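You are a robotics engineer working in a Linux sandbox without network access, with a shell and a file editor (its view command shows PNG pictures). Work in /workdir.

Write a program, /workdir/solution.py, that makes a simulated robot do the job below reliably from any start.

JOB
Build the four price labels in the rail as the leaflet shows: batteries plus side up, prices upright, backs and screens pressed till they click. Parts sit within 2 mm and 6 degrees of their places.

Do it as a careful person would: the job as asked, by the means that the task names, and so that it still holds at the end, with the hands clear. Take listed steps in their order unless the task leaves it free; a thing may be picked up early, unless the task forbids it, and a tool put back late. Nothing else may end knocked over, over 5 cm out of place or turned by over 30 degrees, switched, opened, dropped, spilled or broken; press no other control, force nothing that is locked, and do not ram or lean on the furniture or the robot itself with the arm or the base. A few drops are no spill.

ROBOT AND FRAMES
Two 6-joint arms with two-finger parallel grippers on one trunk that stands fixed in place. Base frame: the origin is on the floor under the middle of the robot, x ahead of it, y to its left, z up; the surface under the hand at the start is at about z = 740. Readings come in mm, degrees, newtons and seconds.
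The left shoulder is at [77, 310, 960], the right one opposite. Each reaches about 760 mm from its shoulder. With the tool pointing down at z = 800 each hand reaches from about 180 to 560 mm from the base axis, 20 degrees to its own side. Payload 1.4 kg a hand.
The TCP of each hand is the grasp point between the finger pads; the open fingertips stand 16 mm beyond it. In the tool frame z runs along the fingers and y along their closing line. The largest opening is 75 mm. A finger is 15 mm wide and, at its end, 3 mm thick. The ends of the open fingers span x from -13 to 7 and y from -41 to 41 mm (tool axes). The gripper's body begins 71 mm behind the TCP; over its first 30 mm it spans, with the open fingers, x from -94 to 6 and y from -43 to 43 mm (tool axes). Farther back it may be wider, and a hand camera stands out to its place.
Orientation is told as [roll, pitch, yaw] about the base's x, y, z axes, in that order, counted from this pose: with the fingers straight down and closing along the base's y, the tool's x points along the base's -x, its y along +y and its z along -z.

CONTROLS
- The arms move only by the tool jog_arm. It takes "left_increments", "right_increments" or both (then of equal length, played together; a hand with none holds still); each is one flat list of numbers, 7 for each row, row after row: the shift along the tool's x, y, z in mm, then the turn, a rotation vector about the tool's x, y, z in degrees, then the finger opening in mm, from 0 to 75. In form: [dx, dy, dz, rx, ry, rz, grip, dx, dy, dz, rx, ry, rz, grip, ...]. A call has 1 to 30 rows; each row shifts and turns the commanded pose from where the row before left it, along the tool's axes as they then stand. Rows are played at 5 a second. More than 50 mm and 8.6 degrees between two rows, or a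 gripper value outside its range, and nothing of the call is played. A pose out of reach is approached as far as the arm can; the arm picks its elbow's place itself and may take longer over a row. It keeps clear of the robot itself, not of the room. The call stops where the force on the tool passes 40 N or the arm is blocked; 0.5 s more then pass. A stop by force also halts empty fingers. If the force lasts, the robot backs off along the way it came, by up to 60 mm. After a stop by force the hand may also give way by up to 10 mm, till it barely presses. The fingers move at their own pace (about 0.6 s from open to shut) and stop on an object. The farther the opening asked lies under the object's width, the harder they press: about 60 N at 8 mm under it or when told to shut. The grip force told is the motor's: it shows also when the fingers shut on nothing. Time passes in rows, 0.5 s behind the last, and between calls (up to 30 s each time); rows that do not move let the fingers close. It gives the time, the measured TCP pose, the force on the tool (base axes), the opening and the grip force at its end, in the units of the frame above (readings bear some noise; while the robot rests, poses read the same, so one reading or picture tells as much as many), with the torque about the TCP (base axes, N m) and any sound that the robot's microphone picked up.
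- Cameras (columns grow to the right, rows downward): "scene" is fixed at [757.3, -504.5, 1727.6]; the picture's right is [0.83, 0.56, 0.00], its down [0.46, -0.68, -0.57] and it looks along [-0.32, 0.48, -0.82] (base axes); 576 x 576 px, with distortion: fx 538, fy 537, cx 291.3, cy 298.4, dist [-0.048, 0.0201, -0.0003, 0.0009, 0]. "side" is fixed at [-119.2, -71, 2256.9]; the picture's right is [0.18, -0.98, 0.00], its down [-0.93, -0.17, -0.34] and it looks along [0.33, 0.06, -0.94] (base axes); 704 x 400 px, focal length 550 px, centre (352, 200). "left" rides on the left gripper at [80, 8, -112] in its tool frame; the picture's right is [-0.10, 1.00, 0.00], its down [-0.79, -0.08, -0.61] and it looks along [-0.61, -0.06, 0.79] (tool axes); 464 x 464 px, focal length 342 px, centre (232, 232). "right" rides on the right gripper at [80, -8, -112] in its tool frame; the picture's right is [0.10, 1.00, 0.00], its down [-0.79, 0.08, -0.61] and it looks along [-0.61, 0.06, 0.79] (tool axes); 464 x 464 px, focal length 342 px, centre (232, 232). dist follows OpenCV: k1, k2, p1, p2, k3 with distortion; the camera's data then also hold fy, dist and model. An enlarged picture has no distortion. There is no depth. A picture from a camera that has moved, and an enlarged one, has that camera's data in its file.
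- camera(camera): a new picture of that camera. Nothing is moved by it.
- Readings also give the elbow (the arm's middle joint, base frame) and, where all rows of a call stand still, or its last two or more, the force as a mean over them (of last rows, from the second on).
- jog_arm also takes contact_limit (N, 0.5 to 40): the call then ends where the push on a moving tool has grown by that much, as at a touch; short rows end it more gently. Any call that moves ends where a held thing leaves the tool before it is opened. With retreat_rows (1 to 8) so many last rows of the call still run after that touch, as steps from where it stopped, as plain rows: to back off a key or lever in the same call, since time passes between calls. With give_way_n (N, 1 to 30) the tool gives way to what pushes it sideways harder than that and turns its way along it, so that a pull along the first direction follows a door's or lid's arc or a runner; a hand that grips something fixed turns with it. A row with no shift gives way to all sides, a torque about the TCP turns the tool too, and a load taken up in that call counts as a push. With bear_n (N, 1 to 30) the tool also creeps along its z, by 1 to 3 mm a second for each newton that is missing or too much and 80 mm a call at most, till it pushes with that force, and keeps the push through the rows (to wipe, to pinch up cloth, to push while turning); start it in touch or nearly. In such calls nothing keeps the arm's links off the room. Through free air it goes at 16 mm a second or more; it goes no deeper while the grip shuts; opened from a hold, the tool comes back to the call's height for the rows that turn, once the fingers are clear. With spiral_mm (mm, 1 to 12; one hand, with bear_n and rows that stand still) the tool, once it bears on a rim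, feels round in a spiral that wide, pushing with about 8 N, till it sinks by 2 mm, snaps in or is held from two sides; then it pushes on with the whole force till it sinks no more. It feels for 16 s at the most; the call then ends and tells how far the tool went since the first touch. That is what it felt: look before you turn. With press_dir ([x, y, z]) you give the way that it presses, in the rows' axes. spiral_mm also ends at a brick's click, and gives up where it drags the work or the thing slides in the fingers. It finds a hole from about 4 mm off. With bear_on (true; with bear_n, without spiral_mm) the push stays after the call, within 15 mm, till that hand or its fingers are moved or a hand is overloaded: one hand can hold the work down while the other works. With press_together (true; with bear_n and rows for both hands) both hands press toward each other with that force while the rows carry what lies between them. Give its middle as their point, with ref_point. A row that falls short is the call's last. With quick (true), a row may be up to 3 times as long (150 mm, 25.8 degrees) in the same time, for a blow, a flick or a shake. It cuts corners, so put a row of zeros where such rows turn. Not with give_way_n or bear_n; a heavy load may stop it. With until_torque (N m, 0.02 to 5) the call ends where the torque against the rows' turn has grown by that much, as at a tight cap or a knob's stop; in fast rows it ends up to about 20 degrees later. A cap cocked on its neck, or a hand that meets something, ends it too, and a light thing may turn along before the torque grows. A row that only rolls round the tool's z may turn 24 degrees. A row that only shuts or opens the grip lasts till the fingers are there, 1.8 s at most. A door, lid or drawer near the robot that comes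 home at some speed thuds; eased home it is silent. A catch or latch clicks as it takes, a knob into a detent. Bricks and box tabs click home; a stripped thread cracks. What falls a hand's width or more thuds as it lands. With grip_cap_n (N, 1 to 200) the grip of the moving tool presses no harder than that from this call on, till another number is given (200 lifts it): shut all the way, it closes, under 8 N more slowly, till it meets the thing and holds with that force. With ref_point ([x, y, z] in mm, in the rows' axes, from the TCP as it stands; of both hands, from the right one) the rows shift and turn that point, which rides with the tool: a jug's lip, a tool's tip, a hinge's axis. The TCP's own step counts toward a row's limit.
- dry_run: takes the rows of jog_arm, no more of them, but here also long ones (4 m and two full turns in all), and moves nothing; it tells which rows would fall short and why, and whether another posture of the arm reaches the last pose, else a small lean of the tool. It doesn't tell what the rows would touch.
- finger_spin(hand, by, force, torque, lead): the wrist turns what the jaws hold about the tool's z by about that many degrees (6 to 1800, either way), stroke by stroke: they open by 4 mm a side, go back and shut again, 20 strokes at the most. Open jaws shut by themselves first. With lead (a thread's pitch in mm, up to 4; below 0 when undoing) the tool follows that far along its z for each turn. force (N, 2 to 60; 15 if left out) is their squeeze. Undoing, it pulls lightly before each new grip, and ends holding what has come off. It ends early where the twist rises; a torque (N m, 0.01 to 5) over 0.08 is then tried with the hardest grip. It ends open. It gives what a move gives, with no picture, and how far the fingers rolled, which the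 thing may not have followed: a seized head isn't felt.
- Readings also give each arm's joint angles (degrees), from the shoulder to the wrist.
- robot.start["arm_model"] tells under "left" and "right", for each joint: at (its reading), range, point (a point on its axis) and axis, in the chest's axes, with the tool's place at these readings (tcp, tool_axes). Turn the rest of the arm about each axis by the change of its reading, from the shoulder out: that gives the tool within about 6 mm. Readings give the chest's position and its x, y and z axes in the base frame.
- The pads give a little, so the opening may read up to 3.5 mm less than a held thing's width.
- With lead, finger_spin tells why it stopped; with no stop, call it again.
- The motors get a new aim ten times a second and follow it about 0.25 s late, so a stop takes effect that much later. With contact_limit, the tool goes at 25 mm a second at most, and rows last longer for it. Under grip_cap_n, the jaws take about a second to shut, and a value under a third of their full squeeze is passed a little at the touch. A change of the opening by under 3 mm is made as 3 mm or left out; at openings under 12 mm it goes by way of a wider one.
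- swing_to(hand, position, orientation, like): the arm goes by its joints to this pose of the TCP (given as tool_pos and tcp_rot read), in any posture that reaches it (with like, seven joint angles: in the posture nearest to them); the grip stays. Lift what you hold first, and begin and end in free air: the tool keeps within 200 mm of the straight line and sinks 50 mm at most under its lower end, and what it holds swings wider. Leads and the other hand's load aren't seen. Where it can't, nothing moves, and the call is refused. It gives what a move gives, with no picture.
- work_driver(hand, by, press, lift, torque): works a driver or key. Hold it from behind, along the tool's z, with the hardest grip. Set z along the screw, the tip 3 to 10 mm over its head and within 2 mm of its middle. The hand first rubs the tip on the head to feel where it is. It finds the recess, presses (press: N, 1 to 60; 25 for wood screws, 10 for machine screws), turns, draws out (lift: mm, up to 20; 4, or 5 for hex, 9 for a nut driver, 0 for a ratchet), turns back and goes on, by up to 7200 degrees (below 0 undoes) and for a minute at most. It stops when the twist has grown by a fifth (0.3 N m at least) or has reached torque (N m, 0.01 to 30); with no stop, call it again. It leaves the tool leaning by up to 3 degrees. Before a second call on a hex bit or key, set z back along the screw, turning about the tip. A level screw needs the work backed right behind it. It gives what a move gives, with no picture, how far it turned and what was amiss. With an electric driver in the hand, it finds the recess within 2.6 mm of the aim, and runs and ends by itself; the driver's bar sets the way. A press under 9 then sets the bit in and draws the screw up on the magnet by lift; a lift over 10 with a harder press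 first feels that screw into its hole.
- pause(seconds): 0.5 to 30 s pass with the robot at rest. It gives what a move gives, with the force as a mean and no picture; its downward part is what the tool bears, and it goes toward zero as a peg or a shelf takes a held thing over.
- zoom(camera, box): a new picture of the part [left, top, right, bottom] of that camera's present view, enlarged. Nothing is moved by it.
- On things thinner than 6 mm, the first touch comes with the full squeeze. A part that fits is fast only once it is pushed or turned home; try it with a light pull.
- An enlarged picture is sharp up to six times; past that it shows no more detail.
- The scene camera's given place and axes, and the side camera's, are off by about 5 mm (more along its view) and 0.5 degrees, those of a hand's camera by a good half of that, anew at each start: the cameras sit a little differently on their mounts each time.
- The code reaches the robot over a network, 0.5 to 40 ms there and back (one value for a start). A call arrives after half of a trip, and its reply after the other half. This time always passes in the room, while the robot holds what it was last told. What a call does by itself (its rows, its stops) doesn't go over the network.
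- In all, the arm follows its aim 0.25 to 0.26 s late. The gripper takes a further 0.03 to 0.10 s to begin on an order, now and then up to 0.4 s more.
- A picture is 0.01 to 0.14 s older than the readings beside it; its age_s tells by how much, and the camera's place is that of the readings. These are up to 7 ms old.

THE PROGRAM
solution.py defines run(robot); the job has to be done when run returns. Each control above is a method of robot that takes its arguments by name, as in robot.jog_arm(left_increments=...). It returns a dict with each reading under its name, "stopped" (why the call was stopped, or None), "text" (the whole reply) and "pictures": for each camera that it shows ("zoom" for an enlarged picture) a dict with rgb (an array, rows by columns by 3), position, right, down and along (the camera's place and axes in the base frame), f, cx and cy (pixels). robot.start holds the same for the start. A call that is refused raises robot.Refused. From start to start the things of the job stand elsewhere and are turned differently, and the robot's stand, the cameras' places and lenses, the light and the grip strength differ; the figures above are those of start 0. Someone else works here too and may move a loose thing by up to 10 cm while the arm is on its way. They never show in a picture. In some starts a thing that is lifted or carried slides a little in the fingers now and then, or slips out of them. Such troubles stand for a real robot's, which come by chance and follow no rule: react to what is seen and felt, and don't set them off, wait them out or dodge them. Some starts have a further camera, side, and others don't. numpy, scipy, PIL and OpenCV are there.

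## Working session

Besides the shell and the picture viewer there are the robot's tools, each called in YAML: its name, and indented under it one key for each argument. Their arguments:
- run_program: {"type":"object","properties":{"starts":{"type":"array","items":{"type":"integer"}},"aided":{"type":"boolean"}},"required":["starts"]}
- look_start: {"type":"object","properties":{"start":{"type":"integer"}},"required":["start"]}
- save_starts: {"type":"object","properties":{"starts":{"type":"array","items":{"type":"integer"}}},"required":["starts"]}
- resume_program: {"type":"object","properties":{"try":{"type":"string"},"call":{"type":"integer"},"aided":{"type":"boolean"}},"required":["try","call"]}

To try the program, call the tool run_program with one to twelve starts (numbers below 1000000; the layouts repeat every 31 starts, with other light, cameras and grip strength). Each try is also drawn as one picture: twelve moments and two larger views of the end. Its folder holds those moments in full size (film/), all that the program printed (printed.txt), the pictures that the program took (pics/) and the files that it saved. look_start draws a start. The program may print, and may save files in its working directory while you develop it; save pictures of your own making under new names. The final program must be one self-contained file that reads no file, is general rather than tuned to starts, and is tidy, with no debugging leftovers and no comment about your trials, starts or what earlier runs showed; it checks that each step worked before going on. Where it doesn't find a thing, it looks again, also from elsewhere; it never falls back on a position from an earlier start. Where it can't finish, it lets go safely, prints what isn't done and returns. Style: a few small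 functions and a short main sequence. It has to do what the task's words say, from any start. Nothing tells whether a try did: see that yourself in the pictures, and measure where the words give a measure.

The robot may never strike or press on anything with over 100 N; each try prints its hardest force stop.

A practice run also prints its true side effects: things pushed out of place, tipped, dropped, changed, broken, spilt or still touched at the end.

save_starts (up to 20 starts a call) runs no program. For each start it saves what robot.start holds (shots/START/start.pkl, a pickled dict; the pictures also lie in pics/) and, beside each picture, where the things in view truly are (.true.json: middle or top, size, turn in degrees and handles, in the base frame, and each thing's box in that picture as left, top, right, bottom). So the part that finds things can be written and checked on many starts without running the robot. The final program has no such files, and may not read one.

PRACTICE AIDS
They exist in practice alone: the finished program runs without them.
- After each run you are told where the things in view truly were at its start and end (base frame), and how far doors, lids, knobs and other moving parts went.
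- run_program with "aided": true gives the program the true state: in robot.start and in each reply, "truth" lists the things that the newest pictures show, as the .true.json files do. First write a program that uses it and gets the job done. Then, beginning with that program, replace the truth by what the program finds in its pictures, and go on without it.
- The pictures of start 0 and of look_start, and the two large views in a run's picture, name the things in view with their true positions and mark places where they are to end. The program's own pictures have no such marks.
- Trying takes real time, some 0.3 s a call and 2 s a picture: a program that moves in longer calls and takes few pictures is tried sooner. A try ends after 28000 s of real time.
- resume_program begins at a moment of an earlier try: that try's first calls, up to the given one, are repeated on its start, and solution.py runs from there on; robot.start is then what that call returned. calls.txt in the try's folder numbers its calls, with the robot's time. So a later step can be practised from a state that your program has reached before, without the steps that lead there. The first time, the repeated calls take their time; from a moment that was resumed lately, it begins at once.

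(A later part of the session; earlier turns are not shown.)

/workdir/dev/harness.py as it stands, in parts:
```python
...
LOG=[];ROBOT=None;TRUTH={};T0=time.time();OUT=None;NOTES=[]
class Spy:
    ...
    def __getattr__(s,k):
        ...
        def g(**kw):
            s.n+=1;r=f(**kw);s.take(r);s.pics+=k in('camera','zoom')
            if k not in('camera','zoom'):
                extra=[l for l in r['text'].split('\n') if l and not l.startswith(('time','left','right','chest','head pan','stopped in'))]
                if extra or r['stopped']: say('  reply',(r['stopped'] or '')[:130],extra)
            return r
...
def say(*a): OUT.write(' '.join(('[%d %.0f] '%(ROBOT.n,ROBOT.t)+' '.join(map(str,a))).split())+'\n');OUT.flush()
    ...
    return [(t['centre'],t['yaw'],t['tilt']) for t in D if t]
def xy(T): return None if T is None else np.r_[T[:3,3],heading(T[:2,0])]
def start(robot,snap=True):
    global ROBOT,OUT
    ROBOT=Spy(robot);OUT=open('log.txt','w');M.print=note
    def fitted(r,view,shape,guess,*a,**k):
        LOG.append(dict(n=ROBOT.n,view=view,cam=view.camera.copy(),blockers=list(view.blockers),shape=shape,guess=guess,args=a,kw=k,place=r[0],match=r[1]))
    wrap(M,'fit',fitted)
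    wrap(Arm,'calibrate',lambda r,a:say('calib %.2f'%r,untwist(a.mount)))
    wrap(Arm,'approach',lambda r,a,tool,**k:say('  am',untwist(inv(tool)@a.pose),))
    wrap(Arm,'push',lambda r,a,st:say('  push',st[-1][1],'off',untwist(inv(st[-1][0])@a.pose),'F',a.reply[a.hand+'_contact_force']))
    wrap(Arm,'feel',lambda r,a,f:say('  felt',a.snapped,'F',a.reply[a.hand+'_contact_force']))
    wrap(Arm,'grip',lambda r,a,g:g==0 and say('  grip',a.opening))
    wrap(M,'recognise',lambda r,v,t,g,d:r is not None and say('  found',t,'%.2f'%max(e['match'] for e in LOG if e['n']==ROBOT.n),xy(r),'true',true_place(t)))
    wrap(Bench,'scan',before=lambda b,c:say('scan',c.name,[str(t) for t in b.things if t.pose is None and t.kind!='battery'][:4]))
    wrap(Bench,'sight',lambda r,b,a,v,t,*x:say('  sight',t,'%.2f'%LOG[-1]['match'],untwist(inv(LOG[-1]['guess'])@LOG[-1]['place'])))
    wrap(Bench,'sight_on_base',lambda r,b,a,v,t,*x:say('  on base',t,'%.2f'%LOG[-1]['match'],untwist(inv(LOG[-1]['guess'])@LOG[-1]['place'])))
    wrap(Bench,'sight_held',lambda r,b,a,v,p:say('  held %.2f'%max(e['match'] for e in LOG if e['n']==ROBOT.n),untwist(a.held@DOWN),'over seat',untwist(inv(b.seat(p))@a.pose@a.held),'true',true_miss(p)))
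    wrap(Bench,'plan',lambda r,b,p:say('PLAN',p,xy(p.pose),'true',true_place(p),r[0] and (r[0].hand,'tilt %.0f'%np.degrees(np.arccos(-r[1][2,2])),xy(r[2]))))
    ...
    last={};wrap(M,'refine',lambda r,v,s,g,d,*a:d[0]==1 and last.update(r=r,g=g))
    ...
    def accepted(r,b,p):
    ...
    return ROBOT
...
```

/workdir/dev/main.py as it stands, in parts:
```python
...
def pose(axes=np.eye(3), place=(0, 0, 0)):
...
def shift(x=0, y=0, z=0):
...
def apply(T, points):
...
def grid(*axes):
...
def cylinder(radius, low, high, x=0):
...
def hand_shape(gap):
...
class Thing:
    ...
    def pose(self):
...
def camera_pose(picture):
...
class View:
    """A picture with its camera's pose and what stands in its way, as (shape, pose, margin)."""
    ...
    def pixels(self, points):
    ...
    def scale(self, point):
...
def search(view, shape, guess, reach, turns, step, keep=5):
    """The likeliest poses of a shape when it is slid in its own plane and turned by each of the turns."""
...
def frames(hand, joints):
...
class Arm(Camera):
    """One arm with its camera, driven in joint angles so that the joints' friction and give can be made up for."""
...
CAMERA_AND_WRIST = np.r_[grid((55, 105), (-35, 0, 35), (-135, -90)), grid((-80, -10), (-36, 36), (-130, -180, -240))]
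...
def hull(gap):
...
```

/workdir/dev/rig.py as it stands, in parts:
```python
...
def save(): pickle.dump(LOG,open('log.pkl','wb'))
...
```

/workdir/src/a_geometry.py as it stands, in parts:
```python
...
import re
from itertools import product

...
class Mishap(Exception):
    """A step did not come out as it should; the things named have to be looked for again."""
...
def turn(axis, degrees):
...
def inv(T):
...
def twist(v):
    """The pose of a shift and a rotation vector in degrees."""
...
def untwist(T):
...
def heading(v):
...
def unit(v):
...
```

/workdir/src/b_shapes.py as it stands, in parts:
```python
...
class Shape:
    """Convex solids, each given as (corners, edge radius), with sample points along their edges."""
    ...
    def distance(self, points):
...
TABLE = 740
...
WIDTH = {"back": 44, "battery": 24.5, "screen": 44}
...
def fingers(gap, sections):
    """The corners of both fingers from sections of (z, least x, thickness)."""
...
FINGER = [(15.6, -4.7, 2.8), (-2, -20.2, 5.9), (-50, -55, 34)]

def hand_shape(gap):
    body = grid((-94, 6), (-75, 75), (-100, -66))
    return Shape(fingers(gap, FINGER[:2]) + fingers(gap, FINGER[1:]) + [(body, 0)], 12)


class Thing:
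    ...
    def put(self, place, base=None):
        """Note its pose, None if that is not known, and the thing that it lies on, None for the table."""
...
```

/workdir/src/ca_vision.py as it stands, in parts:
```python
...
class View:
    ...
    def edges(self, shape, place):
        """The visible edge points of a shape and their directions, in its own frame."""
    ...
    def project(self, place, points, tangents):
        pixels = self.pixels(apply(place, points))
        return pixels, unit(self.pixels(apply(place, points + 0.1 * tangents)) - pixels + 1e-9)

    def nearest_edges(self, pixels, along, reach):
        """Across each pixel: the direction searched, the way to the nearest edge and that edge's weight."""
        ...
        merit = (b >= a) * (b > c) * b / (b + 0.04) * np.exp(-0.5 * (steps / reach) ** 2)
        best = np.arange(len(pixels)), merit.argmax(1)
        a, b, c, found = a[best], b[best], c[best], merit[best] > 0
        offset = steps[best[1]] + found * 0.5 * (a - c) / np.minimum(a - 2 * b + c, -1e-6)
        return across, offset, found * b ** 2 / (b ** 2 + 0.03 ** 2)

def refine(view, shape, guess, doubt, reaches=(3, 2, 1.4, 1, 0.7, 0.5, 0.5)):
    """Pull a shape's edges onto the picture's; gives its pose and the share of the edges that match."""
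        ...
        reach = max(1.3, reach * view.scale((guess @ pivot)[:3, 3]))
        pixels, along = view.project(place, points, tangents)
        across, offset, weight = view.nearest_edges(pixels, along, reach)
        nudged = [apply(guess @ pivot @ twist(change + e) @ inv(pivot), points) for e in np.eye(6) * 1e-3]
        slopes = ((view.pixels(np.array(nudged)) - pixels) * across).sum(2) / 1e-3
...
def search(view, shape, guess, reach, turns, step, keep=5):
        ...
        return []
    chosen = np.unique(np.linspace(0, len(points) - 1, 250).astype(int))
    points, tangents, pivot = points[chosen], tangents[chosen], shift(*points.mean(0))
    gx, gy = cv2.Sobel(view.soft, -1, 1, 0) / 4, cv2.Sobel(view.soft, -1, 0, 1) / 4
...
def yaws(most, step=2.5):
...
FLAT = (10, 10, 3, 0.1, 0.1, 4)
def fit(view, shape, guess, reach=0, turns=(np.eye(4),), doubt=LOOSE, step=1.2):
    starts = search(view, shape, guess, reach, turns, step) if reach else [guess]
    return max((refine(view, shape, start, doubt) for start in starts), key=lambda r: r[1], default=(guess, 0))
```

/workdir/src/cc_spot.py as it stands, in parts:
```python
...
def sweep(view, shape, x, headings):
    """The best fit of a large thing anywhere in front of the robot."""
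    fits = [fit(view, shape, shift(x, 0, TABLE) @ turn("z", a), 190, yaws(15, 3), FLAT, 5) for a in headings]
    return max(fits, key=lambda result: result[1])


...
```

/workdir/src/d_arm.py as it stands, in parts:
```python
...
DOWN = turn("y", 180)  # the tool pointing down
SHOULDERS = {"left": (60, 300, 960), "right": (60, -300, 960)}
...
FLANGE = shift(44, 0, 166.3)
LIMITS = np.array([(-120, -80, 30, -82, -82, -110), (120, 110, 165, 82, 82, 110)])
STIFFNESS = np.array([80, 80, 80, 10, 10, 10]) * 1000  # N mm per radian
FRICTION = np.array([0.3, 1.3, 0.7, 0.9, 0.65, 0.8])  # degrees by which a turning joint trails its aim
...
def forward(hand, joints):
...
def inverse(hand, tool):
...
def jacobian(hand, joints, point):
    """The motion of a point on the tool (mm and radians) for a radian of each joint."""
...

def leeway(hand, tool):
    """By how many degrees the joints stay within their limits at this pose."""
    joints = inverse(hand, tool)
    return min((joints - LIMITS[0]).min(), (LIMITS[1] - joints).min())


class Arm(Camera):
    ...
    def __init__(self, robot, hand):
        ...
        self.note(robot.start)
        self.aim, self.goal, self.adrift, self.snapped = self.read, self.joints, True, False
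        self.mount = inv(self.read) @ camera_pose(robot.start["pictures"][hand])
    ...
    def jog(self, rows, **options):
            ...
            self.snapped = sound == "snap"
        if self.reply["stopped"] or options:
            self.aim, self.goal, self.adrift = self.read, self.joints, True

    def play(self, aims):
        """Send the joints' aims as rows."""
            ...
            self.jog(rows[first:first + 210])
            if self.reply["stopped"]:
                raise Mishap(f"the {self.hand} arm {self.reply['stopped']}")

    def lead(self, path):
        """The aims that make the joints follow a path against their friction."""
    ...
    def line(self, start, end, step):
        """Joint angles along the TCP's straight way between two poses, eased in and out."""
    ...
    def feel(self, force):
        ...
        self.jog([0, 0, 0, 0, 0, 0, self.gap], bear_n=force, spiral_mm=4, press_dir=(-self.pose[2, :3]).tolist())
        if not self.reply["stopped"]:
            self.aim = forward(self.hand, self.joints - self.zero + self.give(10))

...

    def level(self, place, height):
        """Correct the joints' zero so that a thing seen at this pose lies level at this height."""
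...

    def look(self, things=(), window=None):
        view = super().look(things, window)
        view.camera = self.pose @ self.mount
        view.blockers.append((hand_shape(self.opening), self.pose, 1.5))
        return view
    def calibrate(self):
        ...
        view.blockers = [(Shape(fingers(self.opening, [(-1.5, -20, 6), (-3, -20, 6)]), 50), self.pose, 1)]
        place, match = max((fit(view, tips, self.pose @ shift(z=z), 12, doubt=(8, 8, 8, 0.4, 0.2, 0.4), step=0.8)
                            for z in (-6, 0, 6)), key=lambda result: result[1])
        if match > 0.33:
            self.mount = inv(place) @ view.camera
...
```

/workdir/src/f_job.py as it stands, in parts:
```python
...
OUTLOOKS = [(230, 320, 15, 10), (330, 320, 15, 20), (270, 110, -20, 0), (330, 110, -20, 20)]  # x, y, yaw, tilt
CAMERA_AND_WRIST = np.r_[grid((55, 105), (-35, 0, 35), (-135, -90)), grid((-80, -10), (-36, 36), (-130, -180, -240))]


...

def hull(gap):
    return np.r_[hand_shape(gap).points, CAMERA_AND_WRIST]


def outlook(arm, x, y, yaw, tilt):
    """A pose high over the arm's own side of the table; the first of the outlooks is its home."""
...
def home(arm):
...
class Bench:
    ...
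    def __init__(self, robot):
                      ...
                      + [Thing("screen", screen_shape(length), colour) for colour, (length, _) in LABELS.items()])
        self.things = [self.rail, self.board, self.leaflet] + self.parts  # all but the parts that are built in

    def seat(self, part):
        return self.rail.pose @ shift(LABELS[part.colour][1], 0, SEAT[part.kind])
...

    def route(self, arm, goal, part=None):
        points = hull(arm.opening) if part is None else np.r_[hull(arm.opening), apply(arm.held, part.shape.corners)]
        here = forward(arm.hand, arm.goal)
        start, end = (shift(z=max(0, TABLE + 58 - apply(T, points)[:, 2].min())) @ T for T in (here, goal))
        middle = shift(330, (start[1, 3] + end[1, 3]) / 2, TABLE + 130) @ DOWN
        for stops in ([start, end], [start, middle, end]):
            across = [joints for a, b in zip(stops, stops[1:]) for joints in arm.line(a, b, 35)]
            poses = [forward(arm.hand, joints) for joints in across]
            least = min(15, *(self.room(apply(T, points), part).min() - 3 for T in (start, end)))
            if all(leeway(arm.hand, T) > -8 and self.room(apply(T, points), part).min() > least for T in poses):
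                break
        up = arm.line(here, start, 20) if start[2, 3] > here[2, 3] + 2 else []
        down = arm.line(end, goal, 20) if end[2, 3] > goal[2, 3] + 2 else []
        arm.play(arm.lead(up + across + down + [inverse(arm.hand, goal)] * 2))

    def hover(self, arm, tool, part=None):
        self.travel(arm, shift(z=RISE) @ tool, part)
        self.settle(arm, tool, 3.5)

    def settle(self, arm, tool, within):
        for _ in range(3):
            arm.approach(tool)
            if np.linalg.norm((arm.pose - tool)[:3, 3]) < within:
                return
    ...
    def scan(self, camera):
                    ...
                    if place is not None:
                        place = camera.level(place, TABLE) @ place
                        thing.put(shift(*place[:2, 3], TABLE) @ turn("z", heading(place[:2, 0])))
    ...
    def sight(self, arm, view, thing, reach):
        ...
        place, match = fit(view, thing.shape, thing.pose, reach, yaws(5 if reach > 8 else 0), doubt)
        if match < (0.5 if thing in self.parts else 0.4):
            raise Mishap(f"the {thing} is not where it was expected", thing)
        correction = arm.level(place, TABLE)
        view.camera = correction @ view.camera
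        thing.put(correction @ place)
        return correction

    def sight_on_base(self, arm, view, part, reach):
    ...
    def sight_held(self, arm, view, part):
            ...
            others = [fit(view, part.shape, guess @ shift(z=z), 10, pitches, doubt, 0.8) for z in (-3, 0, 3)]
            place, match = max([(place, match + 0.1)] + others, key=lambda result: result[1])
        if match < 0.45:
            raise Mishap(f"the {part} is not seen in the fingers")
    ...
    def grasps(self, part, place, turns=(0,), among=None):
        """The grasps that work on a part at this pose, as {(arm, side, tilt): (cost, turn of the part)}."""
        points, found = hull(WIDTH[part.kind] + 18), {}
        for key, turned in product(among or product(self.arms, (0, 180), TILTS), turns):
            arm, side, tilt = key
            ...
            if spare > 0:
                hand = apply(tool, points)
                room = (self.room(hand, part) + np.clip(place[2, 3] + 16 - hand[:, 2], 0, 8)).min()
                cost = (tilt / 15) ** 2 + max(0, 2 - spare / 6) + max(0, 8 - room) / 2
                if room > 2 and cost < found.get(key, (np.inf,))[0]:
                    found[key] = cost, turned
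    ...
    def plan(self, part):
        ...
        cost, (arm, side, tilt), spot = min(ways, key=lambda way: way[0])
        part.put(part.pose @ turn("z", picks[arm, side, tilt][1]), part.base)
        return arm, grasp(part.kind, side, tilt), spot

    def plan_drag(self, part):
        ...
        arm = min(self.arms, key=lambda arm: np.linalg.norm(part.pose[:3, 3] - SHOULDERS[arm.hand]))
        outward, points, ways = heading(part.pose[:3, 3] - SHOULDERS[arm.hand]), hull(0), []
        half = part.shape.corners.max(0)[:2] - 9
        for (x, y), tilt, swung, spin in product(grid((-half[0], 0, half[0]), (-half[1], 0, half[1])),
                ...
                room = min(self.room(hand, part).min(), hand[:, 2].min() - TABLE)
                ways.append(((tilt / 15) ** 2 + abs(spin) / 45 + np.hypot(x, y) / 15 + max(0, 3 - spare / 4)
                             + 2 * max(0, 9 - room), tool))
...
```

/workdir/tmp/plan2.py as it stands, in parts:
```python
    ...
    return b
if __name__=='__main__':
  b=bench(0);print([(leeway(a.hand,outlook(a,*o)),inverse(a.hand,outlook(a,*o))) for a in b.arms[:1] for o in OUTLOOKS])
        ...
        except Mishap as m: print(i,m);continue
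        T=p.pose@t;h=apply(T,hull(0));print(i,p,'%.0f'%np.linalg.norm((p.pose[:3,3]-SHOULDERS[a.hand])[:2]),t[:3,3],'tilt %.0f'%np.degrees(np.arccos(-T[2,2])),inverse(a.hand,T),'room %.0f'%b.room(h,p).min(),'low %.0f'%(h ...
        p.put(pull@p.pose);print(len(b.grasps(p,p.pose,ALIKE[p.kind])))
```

```bash
cd /workdir; cat > tmp/probe.py <<'E'
import sys,pickle,re;sys.path[:0]=['dev','tmp']
from harness import *
from collections import Counter
P=sum((pickle.load(open(f'runs/026_start{i}/probe.pkl','rb')) for i in (0,7)),[])
def why(t):
    m=re.search(r'\(row (\d): ([^;]*);',t);return (m.group(1),re.sub(r'[-\d.]+','N',m.group(2))) if m else ('ok',re.sub(r'[-\d.]+','N',t)[:60])
if __name__=='__main__':
    print(Counter(why(p[3]) for p in P).most_common(20))
    for r in Counter(why(p[3]) for p in P):
        J=np.array([p[2] for p in P if why(p[3])==r]);print(r,len(J),J.min(0),J.max(0))
E
python tmp/probe.py
```

```text
[(('ok', 'every row is in reach'), 1537), (('2', "the arm would meet the robot's body"), 231), (('2', 'the arm would meet the other arm'), 22), (('1', 'the arm would meet the other arm'), 7), (('1', "the arm would meet the robot's body"), 3)]
('ok', 'every row is in reach') 1537 [ -79.1  -40.7   24.1  -29.4  -40.6 -115.8] [ 79.2  80.6 164.3  87.9  41.6 115.9]
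('2', "the arm would meet the robot's body") 231 [ -82.9  -53.9   37.2  -27.   -40.2 -115.8] [ 86.6  76.2 170.2  82.4  40.9 115.2]
('2', 'the arm would meet the other arm') 22 [ -74.7   50.9   27.5   10.2  -29.7 -113.5] [82.2 75.  76.1 84.7 23.2 95.6]
('1', "the arm would meet the robot's body") 3 [-85.9   4.   92.2  -0.8 -39.9 -72.4] [ 77.1  42.5 165.3  43.5  37.7  96.3]
('1', 'the arm would meet the other arm') 7 [-81.2  54.3  32.7  27.8 -19.4 -41.6] [80.9 74.3 64.4 84.5 33.4 91.5]
```

```bash
cd /workdir; cat > tmp/probe2.py <<'E'
from probe import *
from scipy.optimize import minimize
D=[p for p in P if why(p[3])[0] in('ok','2') and 'other' not in why(p[3])[1] and p[1][0,3]<420]
y=np.array([why(p[3])[0]=='2' for p in D]);short=np.array([float(re.search(r'short by ([\d.]+)',p[3]).group(1)) if k else 0 for p,k in zip(D,y)])
H=np.array([apply(p[1],hull(50)) for p in D]);print(H.shape,y.sum())
def dist(H,q): return np.maximum.reduce([H[...,0]-q[0],q[1]-H[...,2],H[...,2]-q[2],np.abs(H[...,1])-q[3]]).min(1)
best=[]
for X in range(140,200,5):
  for Z0 in range(780,900,10):
    for Z1 in range(Z0+30,980,15):
      for Y in (380,420,460,700):
        d=dist(H[:,::2],(X,Z0,Z1,Y));best.append((((d<0)!=y).sum(),X,Z0,Z1,Y))
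best.sort();print(best[:6])
q=best[0][1:];d=dist(H,q)
for k in np.argsort(-d*y)[:14]: T=D[k][1];print('missed %.0f short %.0f'%(d[k],short[k]),T[:3,3],T[:3,0]*10,T[:3,2]*10,D[k][2],D[k][0])
for k in np.argsort(d*~y)[:8]: T=D[k][1];print('false %.0f'%d[k],T[:3,3],T[:3,0]*10,T[:3,2]*10,hull(50)[dist(H[k][:,None],q).argmin()])
print([ (p[0][0],p[1][:3,3].round().astype(int).tolist()) for p in P if why(p[3])==('2','the arm would meet the other arm')])
E
python tmp/probe2.py
```

```text
(1363, 214, 3) 231
[(np.int64(63), 150, 790, 880, 420), (np.int64(64), 150, 820, 880, 420), (np.int64(64), 155, 830, 875, 420), (np.int64(65), 150, 810, 885, 420), (np.int64(65), 155, 800, 875, 420), (np.int64(65), 160, 830, 875, 420)]
missed 29 short 17 [195.  274.2 813.2] [-9.7  2.1  1.2] [-1.2  0.3 -9.9] [-11.2   2.4 146.   38.5  -0.1   0.9] left
missed 29 short 6 [ 235.9 -322.   832.8] [-9.6  2.4 -1.2] [ 1.2 -0.3 -9.9] [ -7.9  -7.7 146.5  34.1   0.8   6.2] right
missed 24 short 26 [218.4 353.9 865. ] [-7.3 -5.8 -3.5] [ 2.8  2.2 -9.4] [ 16.6 -29.9 152.8  37.8  -7.5 -20.6] left
missed 22 short 51 [ 217.2 -298.6  858.6] [-9.   2.2 -3.8] [ 3.7 -0.9 -9.3] [  2.9 -35.  156.8  36.7   6.3  15.5] right
missed 15 short 42 [ 196.1 -193.   871.1] [-8.3 -4.5 -3.4] [ 3.   1.6 -9.4] [ 39.1 -28.3 150.6  38.3   3.6  10. ] right
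missed 14 short 3 [186.6  50.2 871.3] [-9.  -4.4  0.8] [ -0.7  -0.4 -10. ] [-51.5   9.3 121.1  50.6   4.6 -77.5] left
missed 12 short 5 [201.8 356.8 862.1] [-2.9 -9.   3.1] [-1.  -2.9 -9.5] [ 40.5   3.9 135.1  56.5   9.3 -30.3] left
missed 11 short 5 [ 188.5 -282.   875.5] [-6.5  6.6  3.9] [-2.7  2.7 -9.2] [-15.7   1.4 136.7  61.8 -11.   27.9] right
missed 11 short 10 [ 193.2 -389.6  870.2] [-6.1 -7.3  2.9] [-1.9 -2.3 -9.6] [ -5.9  -6.4 142.   54.1  14.1 -54.9] right
missed 11 short 3 [219.9 408.5 808.3] [-2.5 -9.5  1.8] [-0.4 -1.7 -9.8] [ 45.1  14.3 134.4  40.    5.1 -30. ] left
missed 11 short 10 [196.4 -70.8 862.4] [ 4.5  6.3 -6.4] [-3.7 -5.2 -7.7] [-60.3  20.6 111.2  29.2  35.3  59.1] left
missed 10 short 6 [ 205.2 -416.5  860. ] [-5.2  8.1 -2.7] [ 1.4 -2.3 -9.6] [-38.5 -18.4 147.2  36.4   4.9  18.1] right
missed 9 short 12 [221.8 152.9 755.2] [ 8.2 -2.3 -5.2] [-5.   1.4 -8.6] [  64.7   63.5   59.7   62.7  -30.6 -101.3] right
missed 8 short 12 [195.2 -40.  863.6] [ 3.  -8.3 -4.7] [-1.6  4.4 -8.8] [ 56.4   1.1 131.7  29.6 -22.  -49.7] right
false -39 [228.8 -90.2 822.2] [-5.7  6.2 -5.4] [ 3.6 -4.  -8.4] [105. -35. -90.]
false -34 [235.8 177.1 845.4] [-6.  -4.8 -6.5] [ 5.   4.  -7.6] [105.  35. -90.]
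false -31 [ 207.2 -105.6  832.1] [-8.1  1.8 -5.5] [ 5.4 -1.2 -8.3] [105. -35. -90.]
false -29 [250.1  51.6 831.5] [-7.  -4.6 -5.4] [ 4.5  3.  -8.4] [105.  35. -90.]
false -28 [ 190.6 -158.2  753.1] [-9.   4.2  0.9] [ -0.8   0.4 -10. ] [105. -35. -90.]
false -25 [231.4 106.5 782.4] [-9.1 -3.9 -1.6] [ 1.5  0.6 -9.9] [105.   0. -90.]
false -25 [259.2 241.5 842.4] [-7.2 -3.7 -5.8] [ 5.2  2.6 -8.1] [105.  35. -90.]
false -23 [ 194.  -146.9  774.4] [-10.    0.2  -0.7] [  0.7  -0.  -10. ] [105. -35. -90.]
[('l', [297, -208, 863]), ('l', [218, -217, 821]), ('l', [197, -240, 753]), ('l', [260, -185, 796]), ('r', [193, 278, 772]), ('r', [212, 253, 772]), ('r', [210, 157, 823]), ('r', [205, 163, 777]), ('r', [200, 165, 840]), ('r', [277, 169, 787]), ('r', [244, 182, 833]), ('r', [328, 185, 878]), ('r', [241, 189, 806]), ('r', [261, 250, 803]), ('l', [199, -121, 785]), ('l', [249, -115, 847]), ('l', [243, -176, 816]), ('r', [262, 205, 812]), ('r', [210, 243, 772]), ('r', [240, 131, 868]), ('r', [200, 179, 832]), ('r', [293, 280, 866])]
```

```bash
cd /workdir; cat > tmp/hullpic.py <<'E'
import sys,pickle;sys.path[:0]=['dev','tmp']
from harness import *
from PIL import Image
ims=[]
for i,h in ((8,'left'),(17,'left'),(22,'right'),(13,'right'),(16,'right'),(25,'right')):
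    class R: start=pickle.load(open(f'shots/{i}/start.pkl','rb'))
    a=Arm(R,h);p=R.start['pictures']['scene'];v=View(p,camera_pose(p),[])
    c=v.pixels(apply(a.pose,np.array([0,0,-100.])));s=v.scale(a.pose[:3,3]);k=1.15/s
    M=np.array([[k,0,200-k*c[0]],[0,k,200-k*c[1]]]);im=cv2.warpAffine(np.clip(p['rgb']*1.8,0,255).astype(np.uint8),M,(400,400),flags=cv2.INTER_CUBIC)
    for q,col in((hand_shape(75).points,(255,0,255)),(CAMERA_AND_WRIST,(0,255,0)),(np.array([[80,0,-112.]]),(255,0,0))):
        for u in v.pixels(apply(a.pose,q))@M[:,:2].T+M[:,2]: cv2.circle(im,(int(u[0]),int(u[1])),1 if len(q)>40 else 2,col,-1)
    ims.append(im)
Image.fromarray(np.vstack([np.hstack(ims[i:i+3]) for i in range(0,len(ims),3)])).save('tmp/m.png')
E
python tmp/hullpic.py
```

```text
(no output)
```

View /workdir/tmp/m.png

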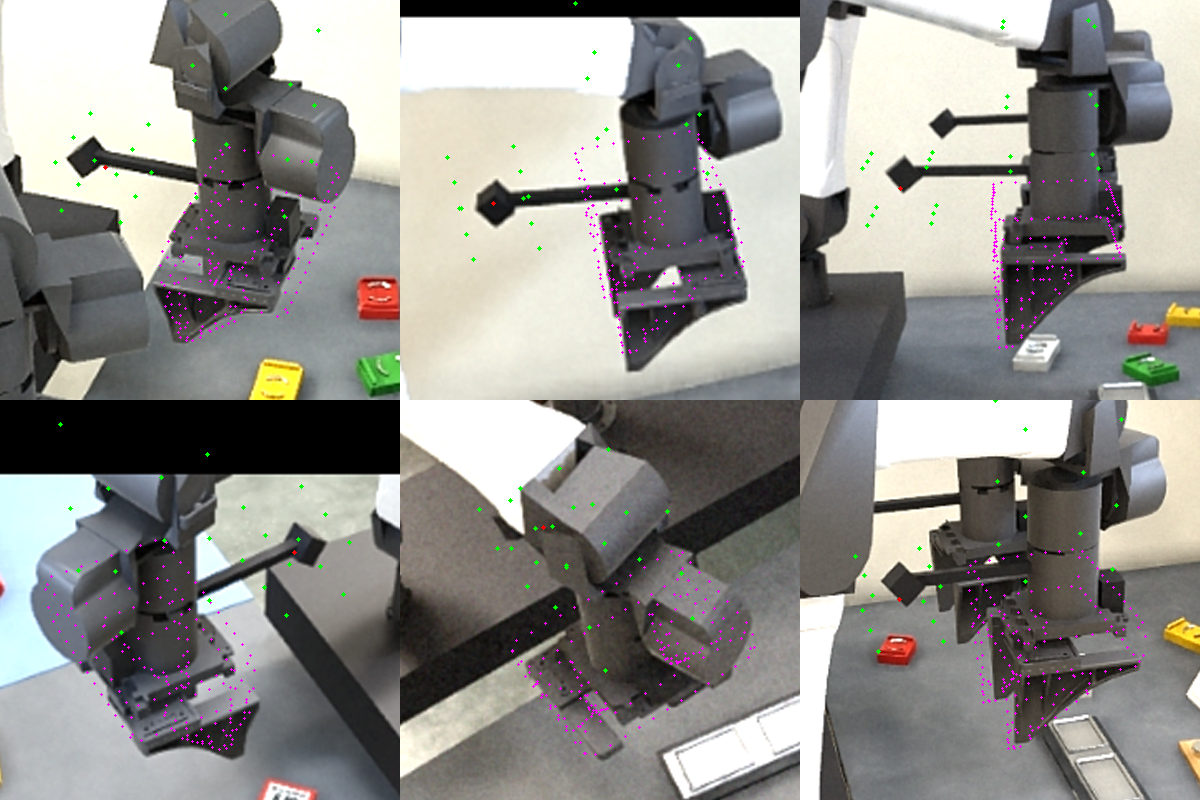

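```bash
cd /workdir; cat > tmp/probe2.py <<'E'
from probe import *
D=[p for p in P if why(p[3])[0] in('ok','2') and 'other' not in why(p[3])[1] and p[1][0,3]<420]
y=np.array([why(p[3])[0]=='2' for p in D]);short=np.array([float(re.search(r'short by ([\d.]+)',p[3]).group(1)) if k else 0 for p,k in zip(D,y)])
CAM=grid((74,102),(-16,16),(-134,-106));TUBE=np.vstack([apply(shift(-44,0,0),cylinder(32,z,z+25))[::5] for z in(-110,-160,-210)]);MOT=grid((-105,-70),(-30,30),(-30,0,30))
TOOL=np.r_[hand_shape(50).points,CAM,TUBE];names=['hand']*len(hand_shape(50).points)+['cam']*8+['tube']*len(TUBE)+['motor']*len(MOT)
H=np.array([np.r_[apply(p[1],TOOL),apply(frames(p[0],p[2])[4],MOT)] for p in D]);print(H.shape,y.sum())
def dist(H,q): 
    slab=np.maximum.reduce([H[...,0]-q[0],q[1]-H[...,2],H[...,2]-q[2],np.abs(H[...,1])-q[3]])
    col=np.maximum.reduce([H[...,0]-q[4],np.abs(np.abs(H[...,1])-300)-q[5],q[2]-H[...,2],H[...,2]-q[6]])
    return np.minimum(slab,col)
def cost(q):
    d=dist(H,q).min(1);return (1/(1+np.exp(-np.where(y,d,-d)/3))).sum()
q=np.array([160,830,890,420,130,50,1050.])
for step in(16,8,4,2):
  for it in range(3):
    for k in range(7):
        for s in(-step,step):
            r=q.copy();r[k]+=s
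            if cost(r)<cost(q): q=r
dd=dist(H,q);d=dd.min(1);print(q,((d<0)!=y).sum())
for k in np.argsort(-d*y)[:10]: T=D[k][1];print('missed %.0f short %.0f'%(d[k],short[k]),T[:3,3],names[dd[k].argmin()],H[k][dd[k].argmin()],D[k][2],D[k][0])
for k in np.argsort(d*~y)[:10]: T=D[k][1];print('false %.0f'%d[k],T[:3,3],names[dd[k].argmin()],H[k][dd[k].argmin()],apply(inv(T),H[k][dd[k].argmin()]))
E
python tmp/probe2.py
```

```text
(1363, 246, 3) 231
[ 156.  792.  866.  424.  118.   34. 1066.] 57
missed 12 short 5 [201.8 356.8 862.1] hand [168.  364.  871.7] [ 40.5   3.9 135.1  56.5   9.3 -30.3] left
missed 11 short 3 [186.6  50.2 871.3] hand [167.4  73.6 865.1] [-51.5   9.3 121.1  50.6   4.6 -77.5] left
missed 9 short 10 [ 193.2 -389.6  870.2] hand [ 165.5 -377.   865.6] [ -5.9  -6.4 142.   54.1  14.1 -54.9] right
missed 8 short 10 [196.4 -70.8 862.4] hand [164.4 -65.1 865.1] [-60.3  20.6 111.2  29.2  35.3  59.1] left
missed 8 short 3 [219.9 408.5 808.3] hand [154.8 431.2 874.4] [ 45.1  14.3 134.4  40.    5.1 -30. ] left
missed 7 short 16 [187.5 -68.8 782.9] hand [163.2   3.6 872.9] [-62.8  44.8  90.1  58.   32.5 113. ] left
missed 7 short 3 [194.6  30.8 842.2] hand [159.3  65.7 873.1] [ 65.9  27.  102.3  44.5   4.   32.6] right
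missed 7 short 9 [198.3 237.6 859.8] hand [163.  235.3 865.6] [-22.7 -27.4 152.1  44.4  12.7  48.7] left
missed 6 short 12 [195.2 -40.  863.6] hand [162.4 -40.  871.7] [ 56.4   1.1 131.7  29.6 -22.  -49.7] right
missed 5 short 5 [ 188.5 -282.   875.5] hand [ 161.3 -292.   863.5] [-15.7   1.4 136.7  61.8 -11.   27.9] right
false -18 [272.2 308.1 752.5] hand [138.4 341.1 818.2] [ -87.7   75.  -100. ]
false -15 [266.7 252.4 763.7] hand [139.7 321.8 807.2] [-94.   75.  -91.5]
false -11 [269.7 357.4 840.2] cam [133.  412.  854.5] [ 102.  -16. -106.]
false -10 [286.2 182.3 840.3] cam [141.4 156.1 855.7] [ 102.  -16. -106.]
false -10 [228.8 -90.2 822.2] cam [120.8   5.  856.3] [ 102.  -16. -106.]
false -9 [284.6 239.8 828.6] cam [144.3 277.3 857.1] [ 102.  -16. -106.]
false -7 [279.2 -54.  835.4] cam [ 145.4 -112.6  859.1] [ 102.  -16. -106.]
false -7 [265.3 324.2 856.7] cam [107.9 327.1 918.6] [ 102.  -16. -134.]
false -7 [277.  -88.1 768.8] hand [ 149.4 -134.4  835.1] [-94.  -75.  -91.5]
false -6 [266.3  80.8 770.4] cam [148.4  74.6 859.6] [ 102.   16. -106.]
```

```bash
cd /workdir; python tmp/ov.py 024_start0 2 620 47 49
```

```text
(no output)
```

View /workdir/tmp/m.png

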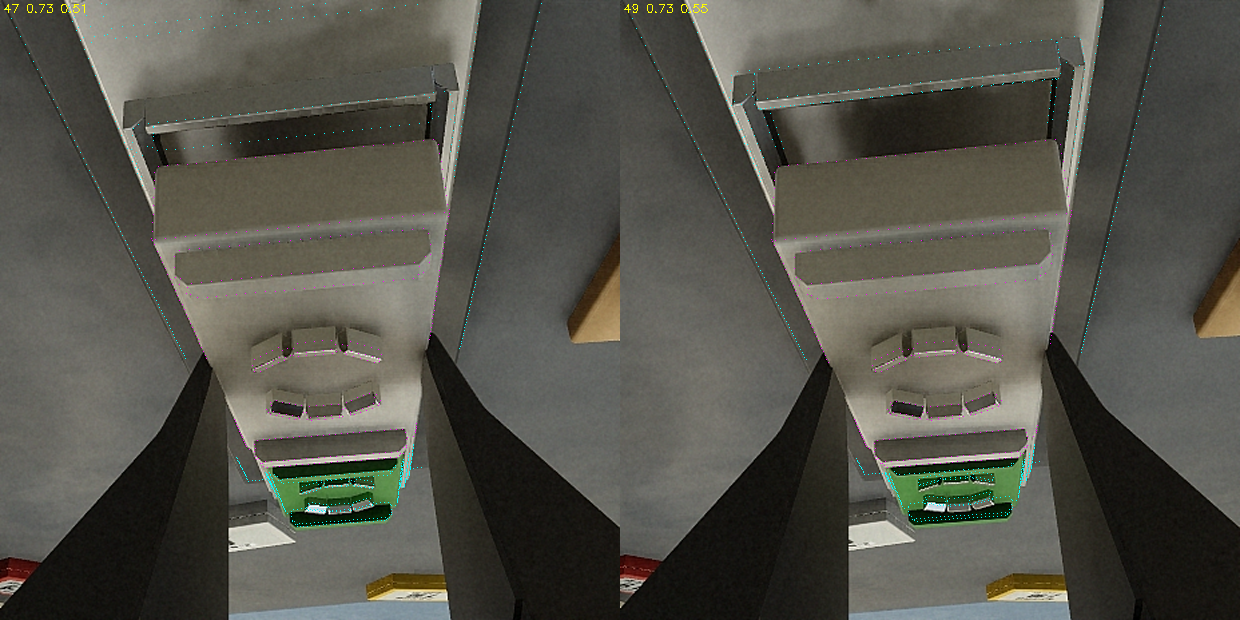

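```bash
cd /workdir; python - <<'E'
s=open('src/ca_vision.py').read()
s=s.replace('''        pixels = self.pixels(apply(place, points))
        return pixels, unit(self.pixels(apply(place, points + 0.1 * tangents)) - pixels + 1e-9)
''','''        """The pixels of edge points, their directions and their shares of the edges' length in the picture."""
        pixels = self.pixels(apply(place, points))
        along = self.pixels(apply(place, points + 0.1 * tangents)) - pixels + 1e-9
        lengths = np.linalg.norm(along, axis=1)
        return pixels, unit(along), lengths / lengths.sum()
''')
s=s.replace('''        pixels, along = view.project(place, points, tangents)
        across, offset, weight = view.nearest_edges(pixels, along, reach)
''','''        pixels, along, share = view.project(place, points, tangents)
        across, offset, weight = view.nearest_edges(pixels, along, reach)
        weight *= share * len(share)
''')
s=s.replace('''    chosen = np.unique(np.linspace(0, len(points) - 1, 250).astype(int))
''','''    chosen = np.searchsorted(view.project(guess, points, tangents)[2].cumsum(), np.linspace(0.002, 0.998, 250))
''')
s=s.replace('''    return max((refine(view, shape, start, doubt) for start in starts), key=lambda r: r[1], default=(guess, 0))
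''','''    return best([(guess, 0)] + [refine(view, shape, start, doubt) for start in starts])


def best(fits):
    return max(fits, key=lambda result: result[1])


def refit(view, shape, place, doubt):
    """Fit once more from nearer, farther, steeper and flatter, in case a first fit has caught the wrong edges."""
    points = view.edges(shape, place)[0]
    middle = apply(place, points.mean(0) if len(points) else np.zeros(3))
    ray, pitch = middle - view.camera[:3, 3], 4 * view.camera[:3, 0] * (doubt[3] > 1)
    moves = [shift(*middle + depth * ray) @ twist(np.r_[0, 0, 0, lean * pitch]) @ shift(*-middle)
             for depth, lean in product((-0.06, 0, 0.06), (-1, 0, 1) if pitch.any() else (0,))]
    return best(fit(view, shape, move @ place, 5, doubt=doubt) for move in moves)
''')
s=s.replace('''        best = np.arange(len(pixels)), merit.argmax(1)
        a, b, c, found = a[best], b[best], c[best], merit[best] > 0
        offset = steps[best[1]] +''','''        top = np.arange(len(pixels)), merit.argmax(1)
        a, b, c, found = a[top], b[top], c[top], merit[top] > 0
        offset = steps[top[1]] +''')
open('src/ca_vision.py','w').write(s)
s=open('src/cc_spot.py').read()
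s=s.replace('''    fits = [fit(view, shape, shift(x, 0, TABLE) @ turn("z", a), 190, yaws(15, 3), FLAT, 5) for a in headings]
    return max(fits, key=lambda result: result[1])
''','''    return best(fit(view, shape, shift(x, 0, TABLE) @ turn("z", a), 190, yaws(15, 3), FLAT, 5) for a in headings)
''').replace("def level(self, place, height):","def level(self, place, expected=None):")
open('src/cc_spot.py','w').write(s)

s=open('src/b_shapes.py').read()
s=s.replace('''def hand_shape(gap):
    body = grid((-94, 6), (-75, 75), (-100, -66))
    return Shape(fingers(gap, FINGER[:2]) + fingers(gap, FINGER[1:]) + [(body, 0)], 12)
''','''@lru_cache(None)
def hand_shape(gap):
    body, camera = grid((-90, 6), (-68, 68), (-96, -66)), grid((74, 102), (-16, 16), (-134, -106))
    return Shape(fingers(gap, FINGER[:2]) + fingers(gap, FINGER[1:]) + [(body, 0), (camera, 0)], 12)
''')
open('src/b_shapes.py','w').write(s)
s=open('src/a_geometry.py').read().replace('from itertools','from functools import lru_cache\nfrom itertools');open('src/a_geometry.py','w').write(s)

s=open('src/d_arm.py').read()
s=s.replace('''LIMITS = np.array([(-120, -80, 30, -82, -82, -110), (120, 110, 165, 82, 82, 110)])
''','''LIMITS = np.array([(-120, -80, 40, -82, -82, -110), (120, 110, 165, 82, 82, 110)])
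WRIST = grid((-105, -35, 33), (-32, 32), (-32, 32, 70))[[0, 1, 3, 4, *range(6, 18)]]  # in the frame of the roll joint
# What an arm has to keep clear of: the robot's deck, both shoulders and the other hand at its home.
ROBOT = {hand: Shape([(grid((-200, 163), (-430, 430), (TABLE, 875)), 0),
                      *((grid((0, 125), (y - 40, y + 40), (TABLE, 1070)), 0) for y in (300, -300)),
                      (grid((110, 340), (-side * 245, -side * 420), (945, 1300)), 0)], 500)
         for hand, side in (("left", 1), ("right", -1))}
''')
s=s.replace('''def leeway(hand, tool):
    """By how many degrees the joints stay within their limits at this pose."""
    joints = inverse(hand, tool)
    return min((joints - LIMITS[0]).min(), (LIMITS[1] - joints).min())
''','''def hull(hand, tool, gap):
    """Points all over the hand and the wrist."""
    return np.r_[apply(tool, hand_shape(round(gap)).points), apply(frames(hand, inverse(hand, tool))[4], WRIST)]


def leeway(hand, tool):
    """By how many degrees the joints stay within their limits at this pose, or by how many mm the hand off the robot."""
    joints = inverse(hand, tool)
    spare = min((joints - LIMITS[0]).min(), (LIMITS[1] - joints).min())
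    return spare if spare < -10 else min(spare, ROBOT[hand].distance(hull(hand, tool, 60)).min())
''')
s=s.replace('''        if self.reply["stopped"] or options:
''','''        self.fault = self.reply["stopped"] or "out of reach" in self.reply["text"] and "fell short"
        if self.fault or options:
''')
s=s.replace('''            if self.reply["stopped"]:
                raise Mishap(f"the {self.hand} arm {self.reply['stopped']}")
''','''            if self.fault:
                raise Mishap(f"the {self.hand} arm {self.fault}")
''')
s=s.replace("        if not self.reply[\"stopped\"]:\n            self.aim = forward","        if not self.fault:\n            self.aim = forward")
s=s.replace("self.aim, self.goal, self.adrift, self.snapped = self.read, self.joints, True, False","self.aim, self.goal, self.adrift, self.snapped, self.fault = self.read, self.joints, True, False, None")
a=s.index('    def level(');b=s.index('    def look(')
s=s[:a]+'''    def level(self, place, expected=None):
        """Correct the joints' zero so that a thing seen at this pose lies level on the table, about where expected."""
        before, slopes = self.pose, jacobian(self.hand, self.joints, place[:3, 3])[:5]
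        aside, doubt = ((0, 0), 1e9) if expected is None else ((expected - place)[:2, 3], 40000)
        miss = [*aside, TABLE - place[2, 3], place[1, 2], -place[0, 2]]
        spread = slopes @ slopes.T + np.diag([doubt, doubt, 400, 0.02, 0.02])
        change = np.degrees(slopes.T @ np.linalg.solve(spread, miss))
        self.zero, self.goal = self.zero + change, self.goal + change
        return self.pose @ inv(before)

'''+s[b:]
s=s.replace("view.blockers.append((hand_shape(self.opening), self.pose, 1.5))","view.blockers.append((Shape(hand_shape(round(self.opening)).solids[:5], 500), self.pose, 1.5))")
s=s.replace('''        place, match = max((fit(view, tips, self.pose @ shift(z=z), 12, doubt=(8, 8, 8, 0.4, 0.2, 0.4), step=0.8)
                            for z in (-6, 0, 6)), key=lambda result: result[1])
''','''        place, match = best(fit(view, tips, self.pose @ shift(z=z), 12, doubt=(8, 8, 8, 0.4, 0.2, 0.4), step=0.8)
                            for z in (-6, 0, 6))
''')
open('src/d_arm.py','w').write(s)

s=open('src/f_job.py').read()
s=s.replace('''CAMERA_AND_WRIST = np.r_[grid((55, 105), (-35, 0, 35), (-135, -90)), grid((-80, -10), (-36, 36), (-130, -180, -240))]
''','').replace('''def hull(gap):
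    return np.r_[hand_shape(gap).points, CAMERA_AND_WRIST]


''','')
a=s.index('    def route(');b=s.index('    def hover(')
s=s[:a]+'''    def route(self, arm, goal, part=None):
        def swept(tool):
            load = apply(tool @ arm.held, part.shape.corners) if part else np.empty((0, 3))
            return np.r_[hull(arm.hand, tool, arm.opening), load]

        here = forward(arm.hand, arm.goal)
        start, end = (shift(z=max(0, TABLE + 58 - swept(T)[:, 2].min())) @ T for T in (here, goal))
        least = min(15, *(self.room(swept(T), part).min() - 3 for T in (start, end)))
        middle = shift(330, (start[1, 3] + end[1, 3]) / 2, TABLE + 130) @ DOWN
        for stops in ([start, end], [start, middle, end]):
            across = [joints for a, b in zip(stops, stops[1:]) for joints in arm.line(a, b, 35)]
            poses = [forward(arm.hand, joints) for joints in across]
            if all(leeway(arm.hand, T) > -4 and self.room(swept(T), part).min() > least for T in poses):
                break
        up = arm.line(here, start, 20) if start[2, 3] > here[2, 3] + 2 else []
        down = arm.line(end, goal, 20) if end[2, 3] > goal[2, 3] + 2 else []
        arm.play(arm.lead(up + across + down + [inverse(arm.hand, goal)] * 2))

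'''+s[b:]
s=s.replace('''    def settle(self, arm, tool, within):
''','''    def settle(self, arm, tool, within):
        if leeway(arm.hand, tool) < -8:
            raise Mishap(f"the {arm.hand} arm can't reach so far")
''')
s=s.replace("camera.level(place, TABLE)","camera.level(place)")
s=s.replace('''        if match < (0.5 if thing in self.parts else 0.4):
            raise Mishap(f"the {thing} is not where it was expected", thing)
        correction = arm.level(place, TABLE)
''','''        if match < 0.62:
            place, match = best([(place, match), refit(view, thing.shape, place, doubt)])
        if match < (0.5 if thing in self.parts else 0.4):
            raise Mishap(f"the {thing} is not where it was expected", thing)
        correction = arm.level(place, thing.pose)
''').replace('''        thing.put(correction @ place)
        return correction
''','''        thing.put(correction @ place)
''')
s=s.replace('''            place, match = max([(place, match + 0.1)] + others, key=lambda result: result[1])
''','''            place, match = best([(place, match + 0.1)] + others)
''')
s=s.replace('''        points, found = hull(WIDTH[part.kind] + 18), {}
''','''        found = {}
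''').replace('''                hand = apply(tool, points)
                room = (self''','''                hand = hull(arm.hand, tool, WIDTH[part.kind] + 18)
                room = (self''').replace('''max(0, 2 - spare / 6) + max(0, 8 - room) / 2
''','''max(0, 3 - spare / 5) + max(0, 8 - room) / 2 + 2 * self.tried.count((part, key))
''')
s=s.replace('''        outward, points, ways = heading(part.pose[:3, 3] - SHOULDERS[arm.hand]), hull(0), []
''','''        outward, ways = heading(part.pose[:3, 3] - SHOULDERS[arm.hand]), []
''').replace('''                hand = apply(tool, points)
                room = min(''','''                hand = hull(arm.hand, tool, 0)
                room = min(''').replace("max(0, 3 - spare / 4)","max(0, 5 - spare / 4)")
s=s.replace('''        part.put(part.pose @ turn("z", picks[arm, side, tilt][1]), part.base)
''','''        part.put(part.pose @ turn("z", picks[arm, side, tilt][1]), part.base)
        self.tried.append((part, (arm, side, tilt)))
''')
s=s.replace('''  # all but the parts that are built in
''','''  # all but the parts that are built in
        self.tried = []  # the grasps chosen so far; one that had to be repeated gives way to others
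''')
open('src/f_job.py','w').write(s)

s=open('dev/harness.py').read()
s=s.replace("if l and not l.startswith(('time','left','right','chest','head pan','stopped in'))]","if l and ('out of reach' in l or not l.startswith(('time','left','right','chest','head pan','stopped in','stops so')))]")
s=s.replace("args=a,kw=k,place=r[0],match=r[1]))","args=a,kw=k,place=r[0],match=r[1],truth=ROBOT.truth))")
s=s.replace('''lambda r,b,a,v,t,*x:say('  sight',t,'%.2f'%LOG[-1]['match'],untwist(inv(LOG[-1]['guess'])@LOG[-1]['place'])))''','''lambda r,b,a,v,t,*x:say('  sight',t,*sighted(t),'zero',a.zero))''')
s=s.replace("def xy(T)","""def sighted(t):
    E=[e for e in LOG if e['n']==ROBOT.n and e['shape'] is t.shape];e=max(E,key=lambda e:e['match'])
    return '%.2f'%E[0]['match']+('>%.2f'%e['match'] if len(E)>1 else ''),untwist(inv(E[0]['guess'])@e['place'])
def xy(T)""")
open('dev/harness.py','w').write(s)
s=open('tmp/plan2.py').read().replace("h=apply(T,hull(0))","h=hull(a.hand,T,0)");open('tmp/plan2.py','w').write(s)
E
./build.sh; cat > tmp/refit.py <<'E'
import sys,pickle,time;sys.path[:0]=['dev','tmp']
from harness import *
def load(run):
    L=pickle.load(open('runs/%s/fits.pkl'%run,'rb'))
    for e in L:
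        v=e['view']
        if v.soft is None: v.soft=cv2.GaussianBlur(np.sqrt(v.rgb.astype(np.float32)/255),(0,0),0.8)
    return L
def use(e): v=e['view'];v.camera=e['cam'];v.blockers=e['blockers'];return v
if __name__=='__main__':
  for run,ns in(('024_start5',(19,24,29,34)),('024_start0',(45,47,49,53,56))):
    for e in load(run):
        if e['n'] in ns and (run=='024_start5' or len(e['shape'].points)>3000):
            v=use(e);P,m=fit(v,e['shape'],e['guess'],*e['args'],**e['kw']);t0=time.time();Q,k=refit(v,e['shape'],P,e['args'][2])
            print(e['n'],'%.2f'%e['match'],untwist(inv(e['guess'])@e['place']),'%.2f'%m,untwist(inv(e['guess'])@P),'%.2f'%k,untwist(inv(e['guess'])@Q),'%.1fs'%(time.time()-t0))
E
python tmp/refit.py; python tmp/plan2.py
```

```text
19 0.16 [ 28.9 -15.2   1.3   3.5  -0.8  -5.3] 0.13 [ 29.5 -17.7   1.8   1.   -0.8  -0.6] 0.14 [ 21.6 -14.2  11.7   3.7   4.6  -2.3] 1.4s
24 0.41 [17.6  4.3  6.1  3.7  1.  -3.2] 0.41 [18.   2.7  5.6  1.5  1.  -5.5] 0.69 [18.2  3.6  9.   4.7 -4.4 -4.8] 0.9s
29 0.42 [17.3  3.2  6.7  3.8  0.3 -3.3] 0.40 [18.   3.2  6.3  3.9  0.3 -3.1] 0.69 [18.1  2.7  9.2  5.  -4.4 -4.5] 0.7s
34 0.42 [16.6  3.4  6.8  3.4  0.4 -3.3] 0.41 [19.7  2.2  4.1  2.6  0.9 -6.3] 0.69 [17.9  3.1  8.7  4.8 -4.4 -4.6] 0.9s
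45 0.59 [ 0.7  3.2  1.3  0.  -0.  -0.2] 0.62 [ 0.5  3.2  1.3  0.  -0.  -0.3] 0.62 [ 0.6  3.2  1.3  0.  -0.  -0.3] 1.3s
47 0.51 [-5.4 -0.3 -0.4  0.  -0.   0.1] 0.54 [-0.2 -0.4 -0.3  0.   0.   0. ] 0.54 [-0.2 -0.4 -0.3  0.   0.   0. ] 1.9s
49 0.55 [ 5.5  0.3  0.5  0.   0.  -0.1] 0.59 [ 5.5  0.3  0.5  0.  -0.  -0.1] 0.59 [ 5.5  0.3  0.5  0.  -0.  -0.1] 1.8s
53 0.52 [-5.4 -0.2 -0.6  0.   0.   0.2] 0.54 [ 0.1 -0.2 -0.6  0.   0.   0.1] 0.54 [ 0.1 -0.2 -0.6  0.   0.   0.1] 2.0s
56 0.55 [ 5.2  0.4  0.5  0.  -0.  -0.1] 0.60 [ 5.2  0.3  0.6  0.  -0.  -0.1] 0.60 [ 5.2  0.3  0.6  0.  -0.  -0.1] 1.9s
[(np.float64(-11.877692608999538), array([  7.4, -22.1, 123.7,  68.5,  -1.3,  -7.5])), (np.float64(27.602697754814415), array([  3.6,  -9. , 115. ,  54.4,  -3.9, -10.7])), (np.float64(7.6855339812605195), array([-39.2,  11.4,  94.3,  74.3,   0. , -19.2])), (np.float64(27.820575864700857), array([-35.9,   4.1, 102.4,  54.2,  -5.4, -15. ]))]
5 yellow label's screen 650 [ 5.3  8.1 25.5] tilt 40 [-12.2  67.   63.5   9.6   3.1 -86.3] room 38 low 29 [-95.6  29.2] 1.0 4
6 red label's back 163 [ 0.2  1.  32. ] tilt 0 [ 16.6   9.4 150.   20.6   0.   15.7] room 76 low 34 [-93.4 -35.7] 0.5 0
6 red label's screen 586 [ -1.9 -17.9  28.1] tilt 20 [  3.2  61.8  63.1  35.2   1.6 -85.5] room 55 low 31 [-100.     2.7] 1.5 12
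8 white label's back 680 [40.9 20.8 28.5] tilt 40 [ 19.7  67.3  62.1  10.8   4.7 -84.4] room 66 low 32 [-97.6 -21.6] 0.7 0
10 green label's back 552 [ 1.5 -4.3 31.3] tilt 20 [  3.2  60.2  62.8  37.9  -6.  -61.9] room 51 low 32 [-100.    -1.8] 1.7 14
13 green label's screen 583 [ -2.5 -17.6  28.1] tilt 20 [  5.9  61.1  64.5  34.5   1.6 -85.7] room 49 low 31 [-100.    -2.2] 1.4 9
16 yellow label's back 613 [ 1.5 -7.4 30. ] tilt 30 [ 15.8  63.4  63.8  22.9   2.5 -85.7] room 49 low 33 [-98.2 -18.9] 1.1 12
16 yellow label's screen 640 [36.4  1.4 27. ] tilt 30 [  7.4  63.8  63.6  22.7   3.  -84.9] room 38 low 30 [-93.  -36.7] 1.2 3
18 yellow label's screen 658 [-7.8  5.8 25.5] tilt 40 [-10.3  69.   59.3  11.8  -3.1  86.4] room 20 low 23 [-58.2 -81.3] 0.9 0
20 red label's back 598 [-4.2 -5.5 30.3] tilt 30 [ 4.4 62.8 60.9 27.7  9.4 61.7] room 54 low 29 [-99.6  -9.2] 1.4 14
22 yellow label's screen 606 [ 5.9  4.7 27. ] tilt 30 [-2.1 61.9 67.5 20.7 -2.5 85.7] room 11 low 26 [-99.9  -5.1] 1.2 4
24 white label's screen 703 [-44.7  12.8  25.5] tilt 40 [-10.3  71.4  54.5  14.2  -2.3  87.2] room 46 low 23 [-99.3  11.7] 0.7 1
25 green label's back 513 [-0.   4.2 31.4] tilt 20 [18.3 54.9 72.  33.   0.   0. ] room 70 low 31 [-94.9 -31.4] 1.9 14
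25 yellow label's back 667 [ 4.7 21.6 28.5] tilt 40 [  9.4  67.6  61.5  11.    2.7 -86.7] room 39 low 32 [-99.6  -9. ] 0.8 0
29 green label's back 583 [-0.9 18.3 31.1] tilt 20 [ 14.9  60.9  64.2  35.    1.9 -84.7] room 37 low 34 [-98.3  18.6] 1.3 14
```

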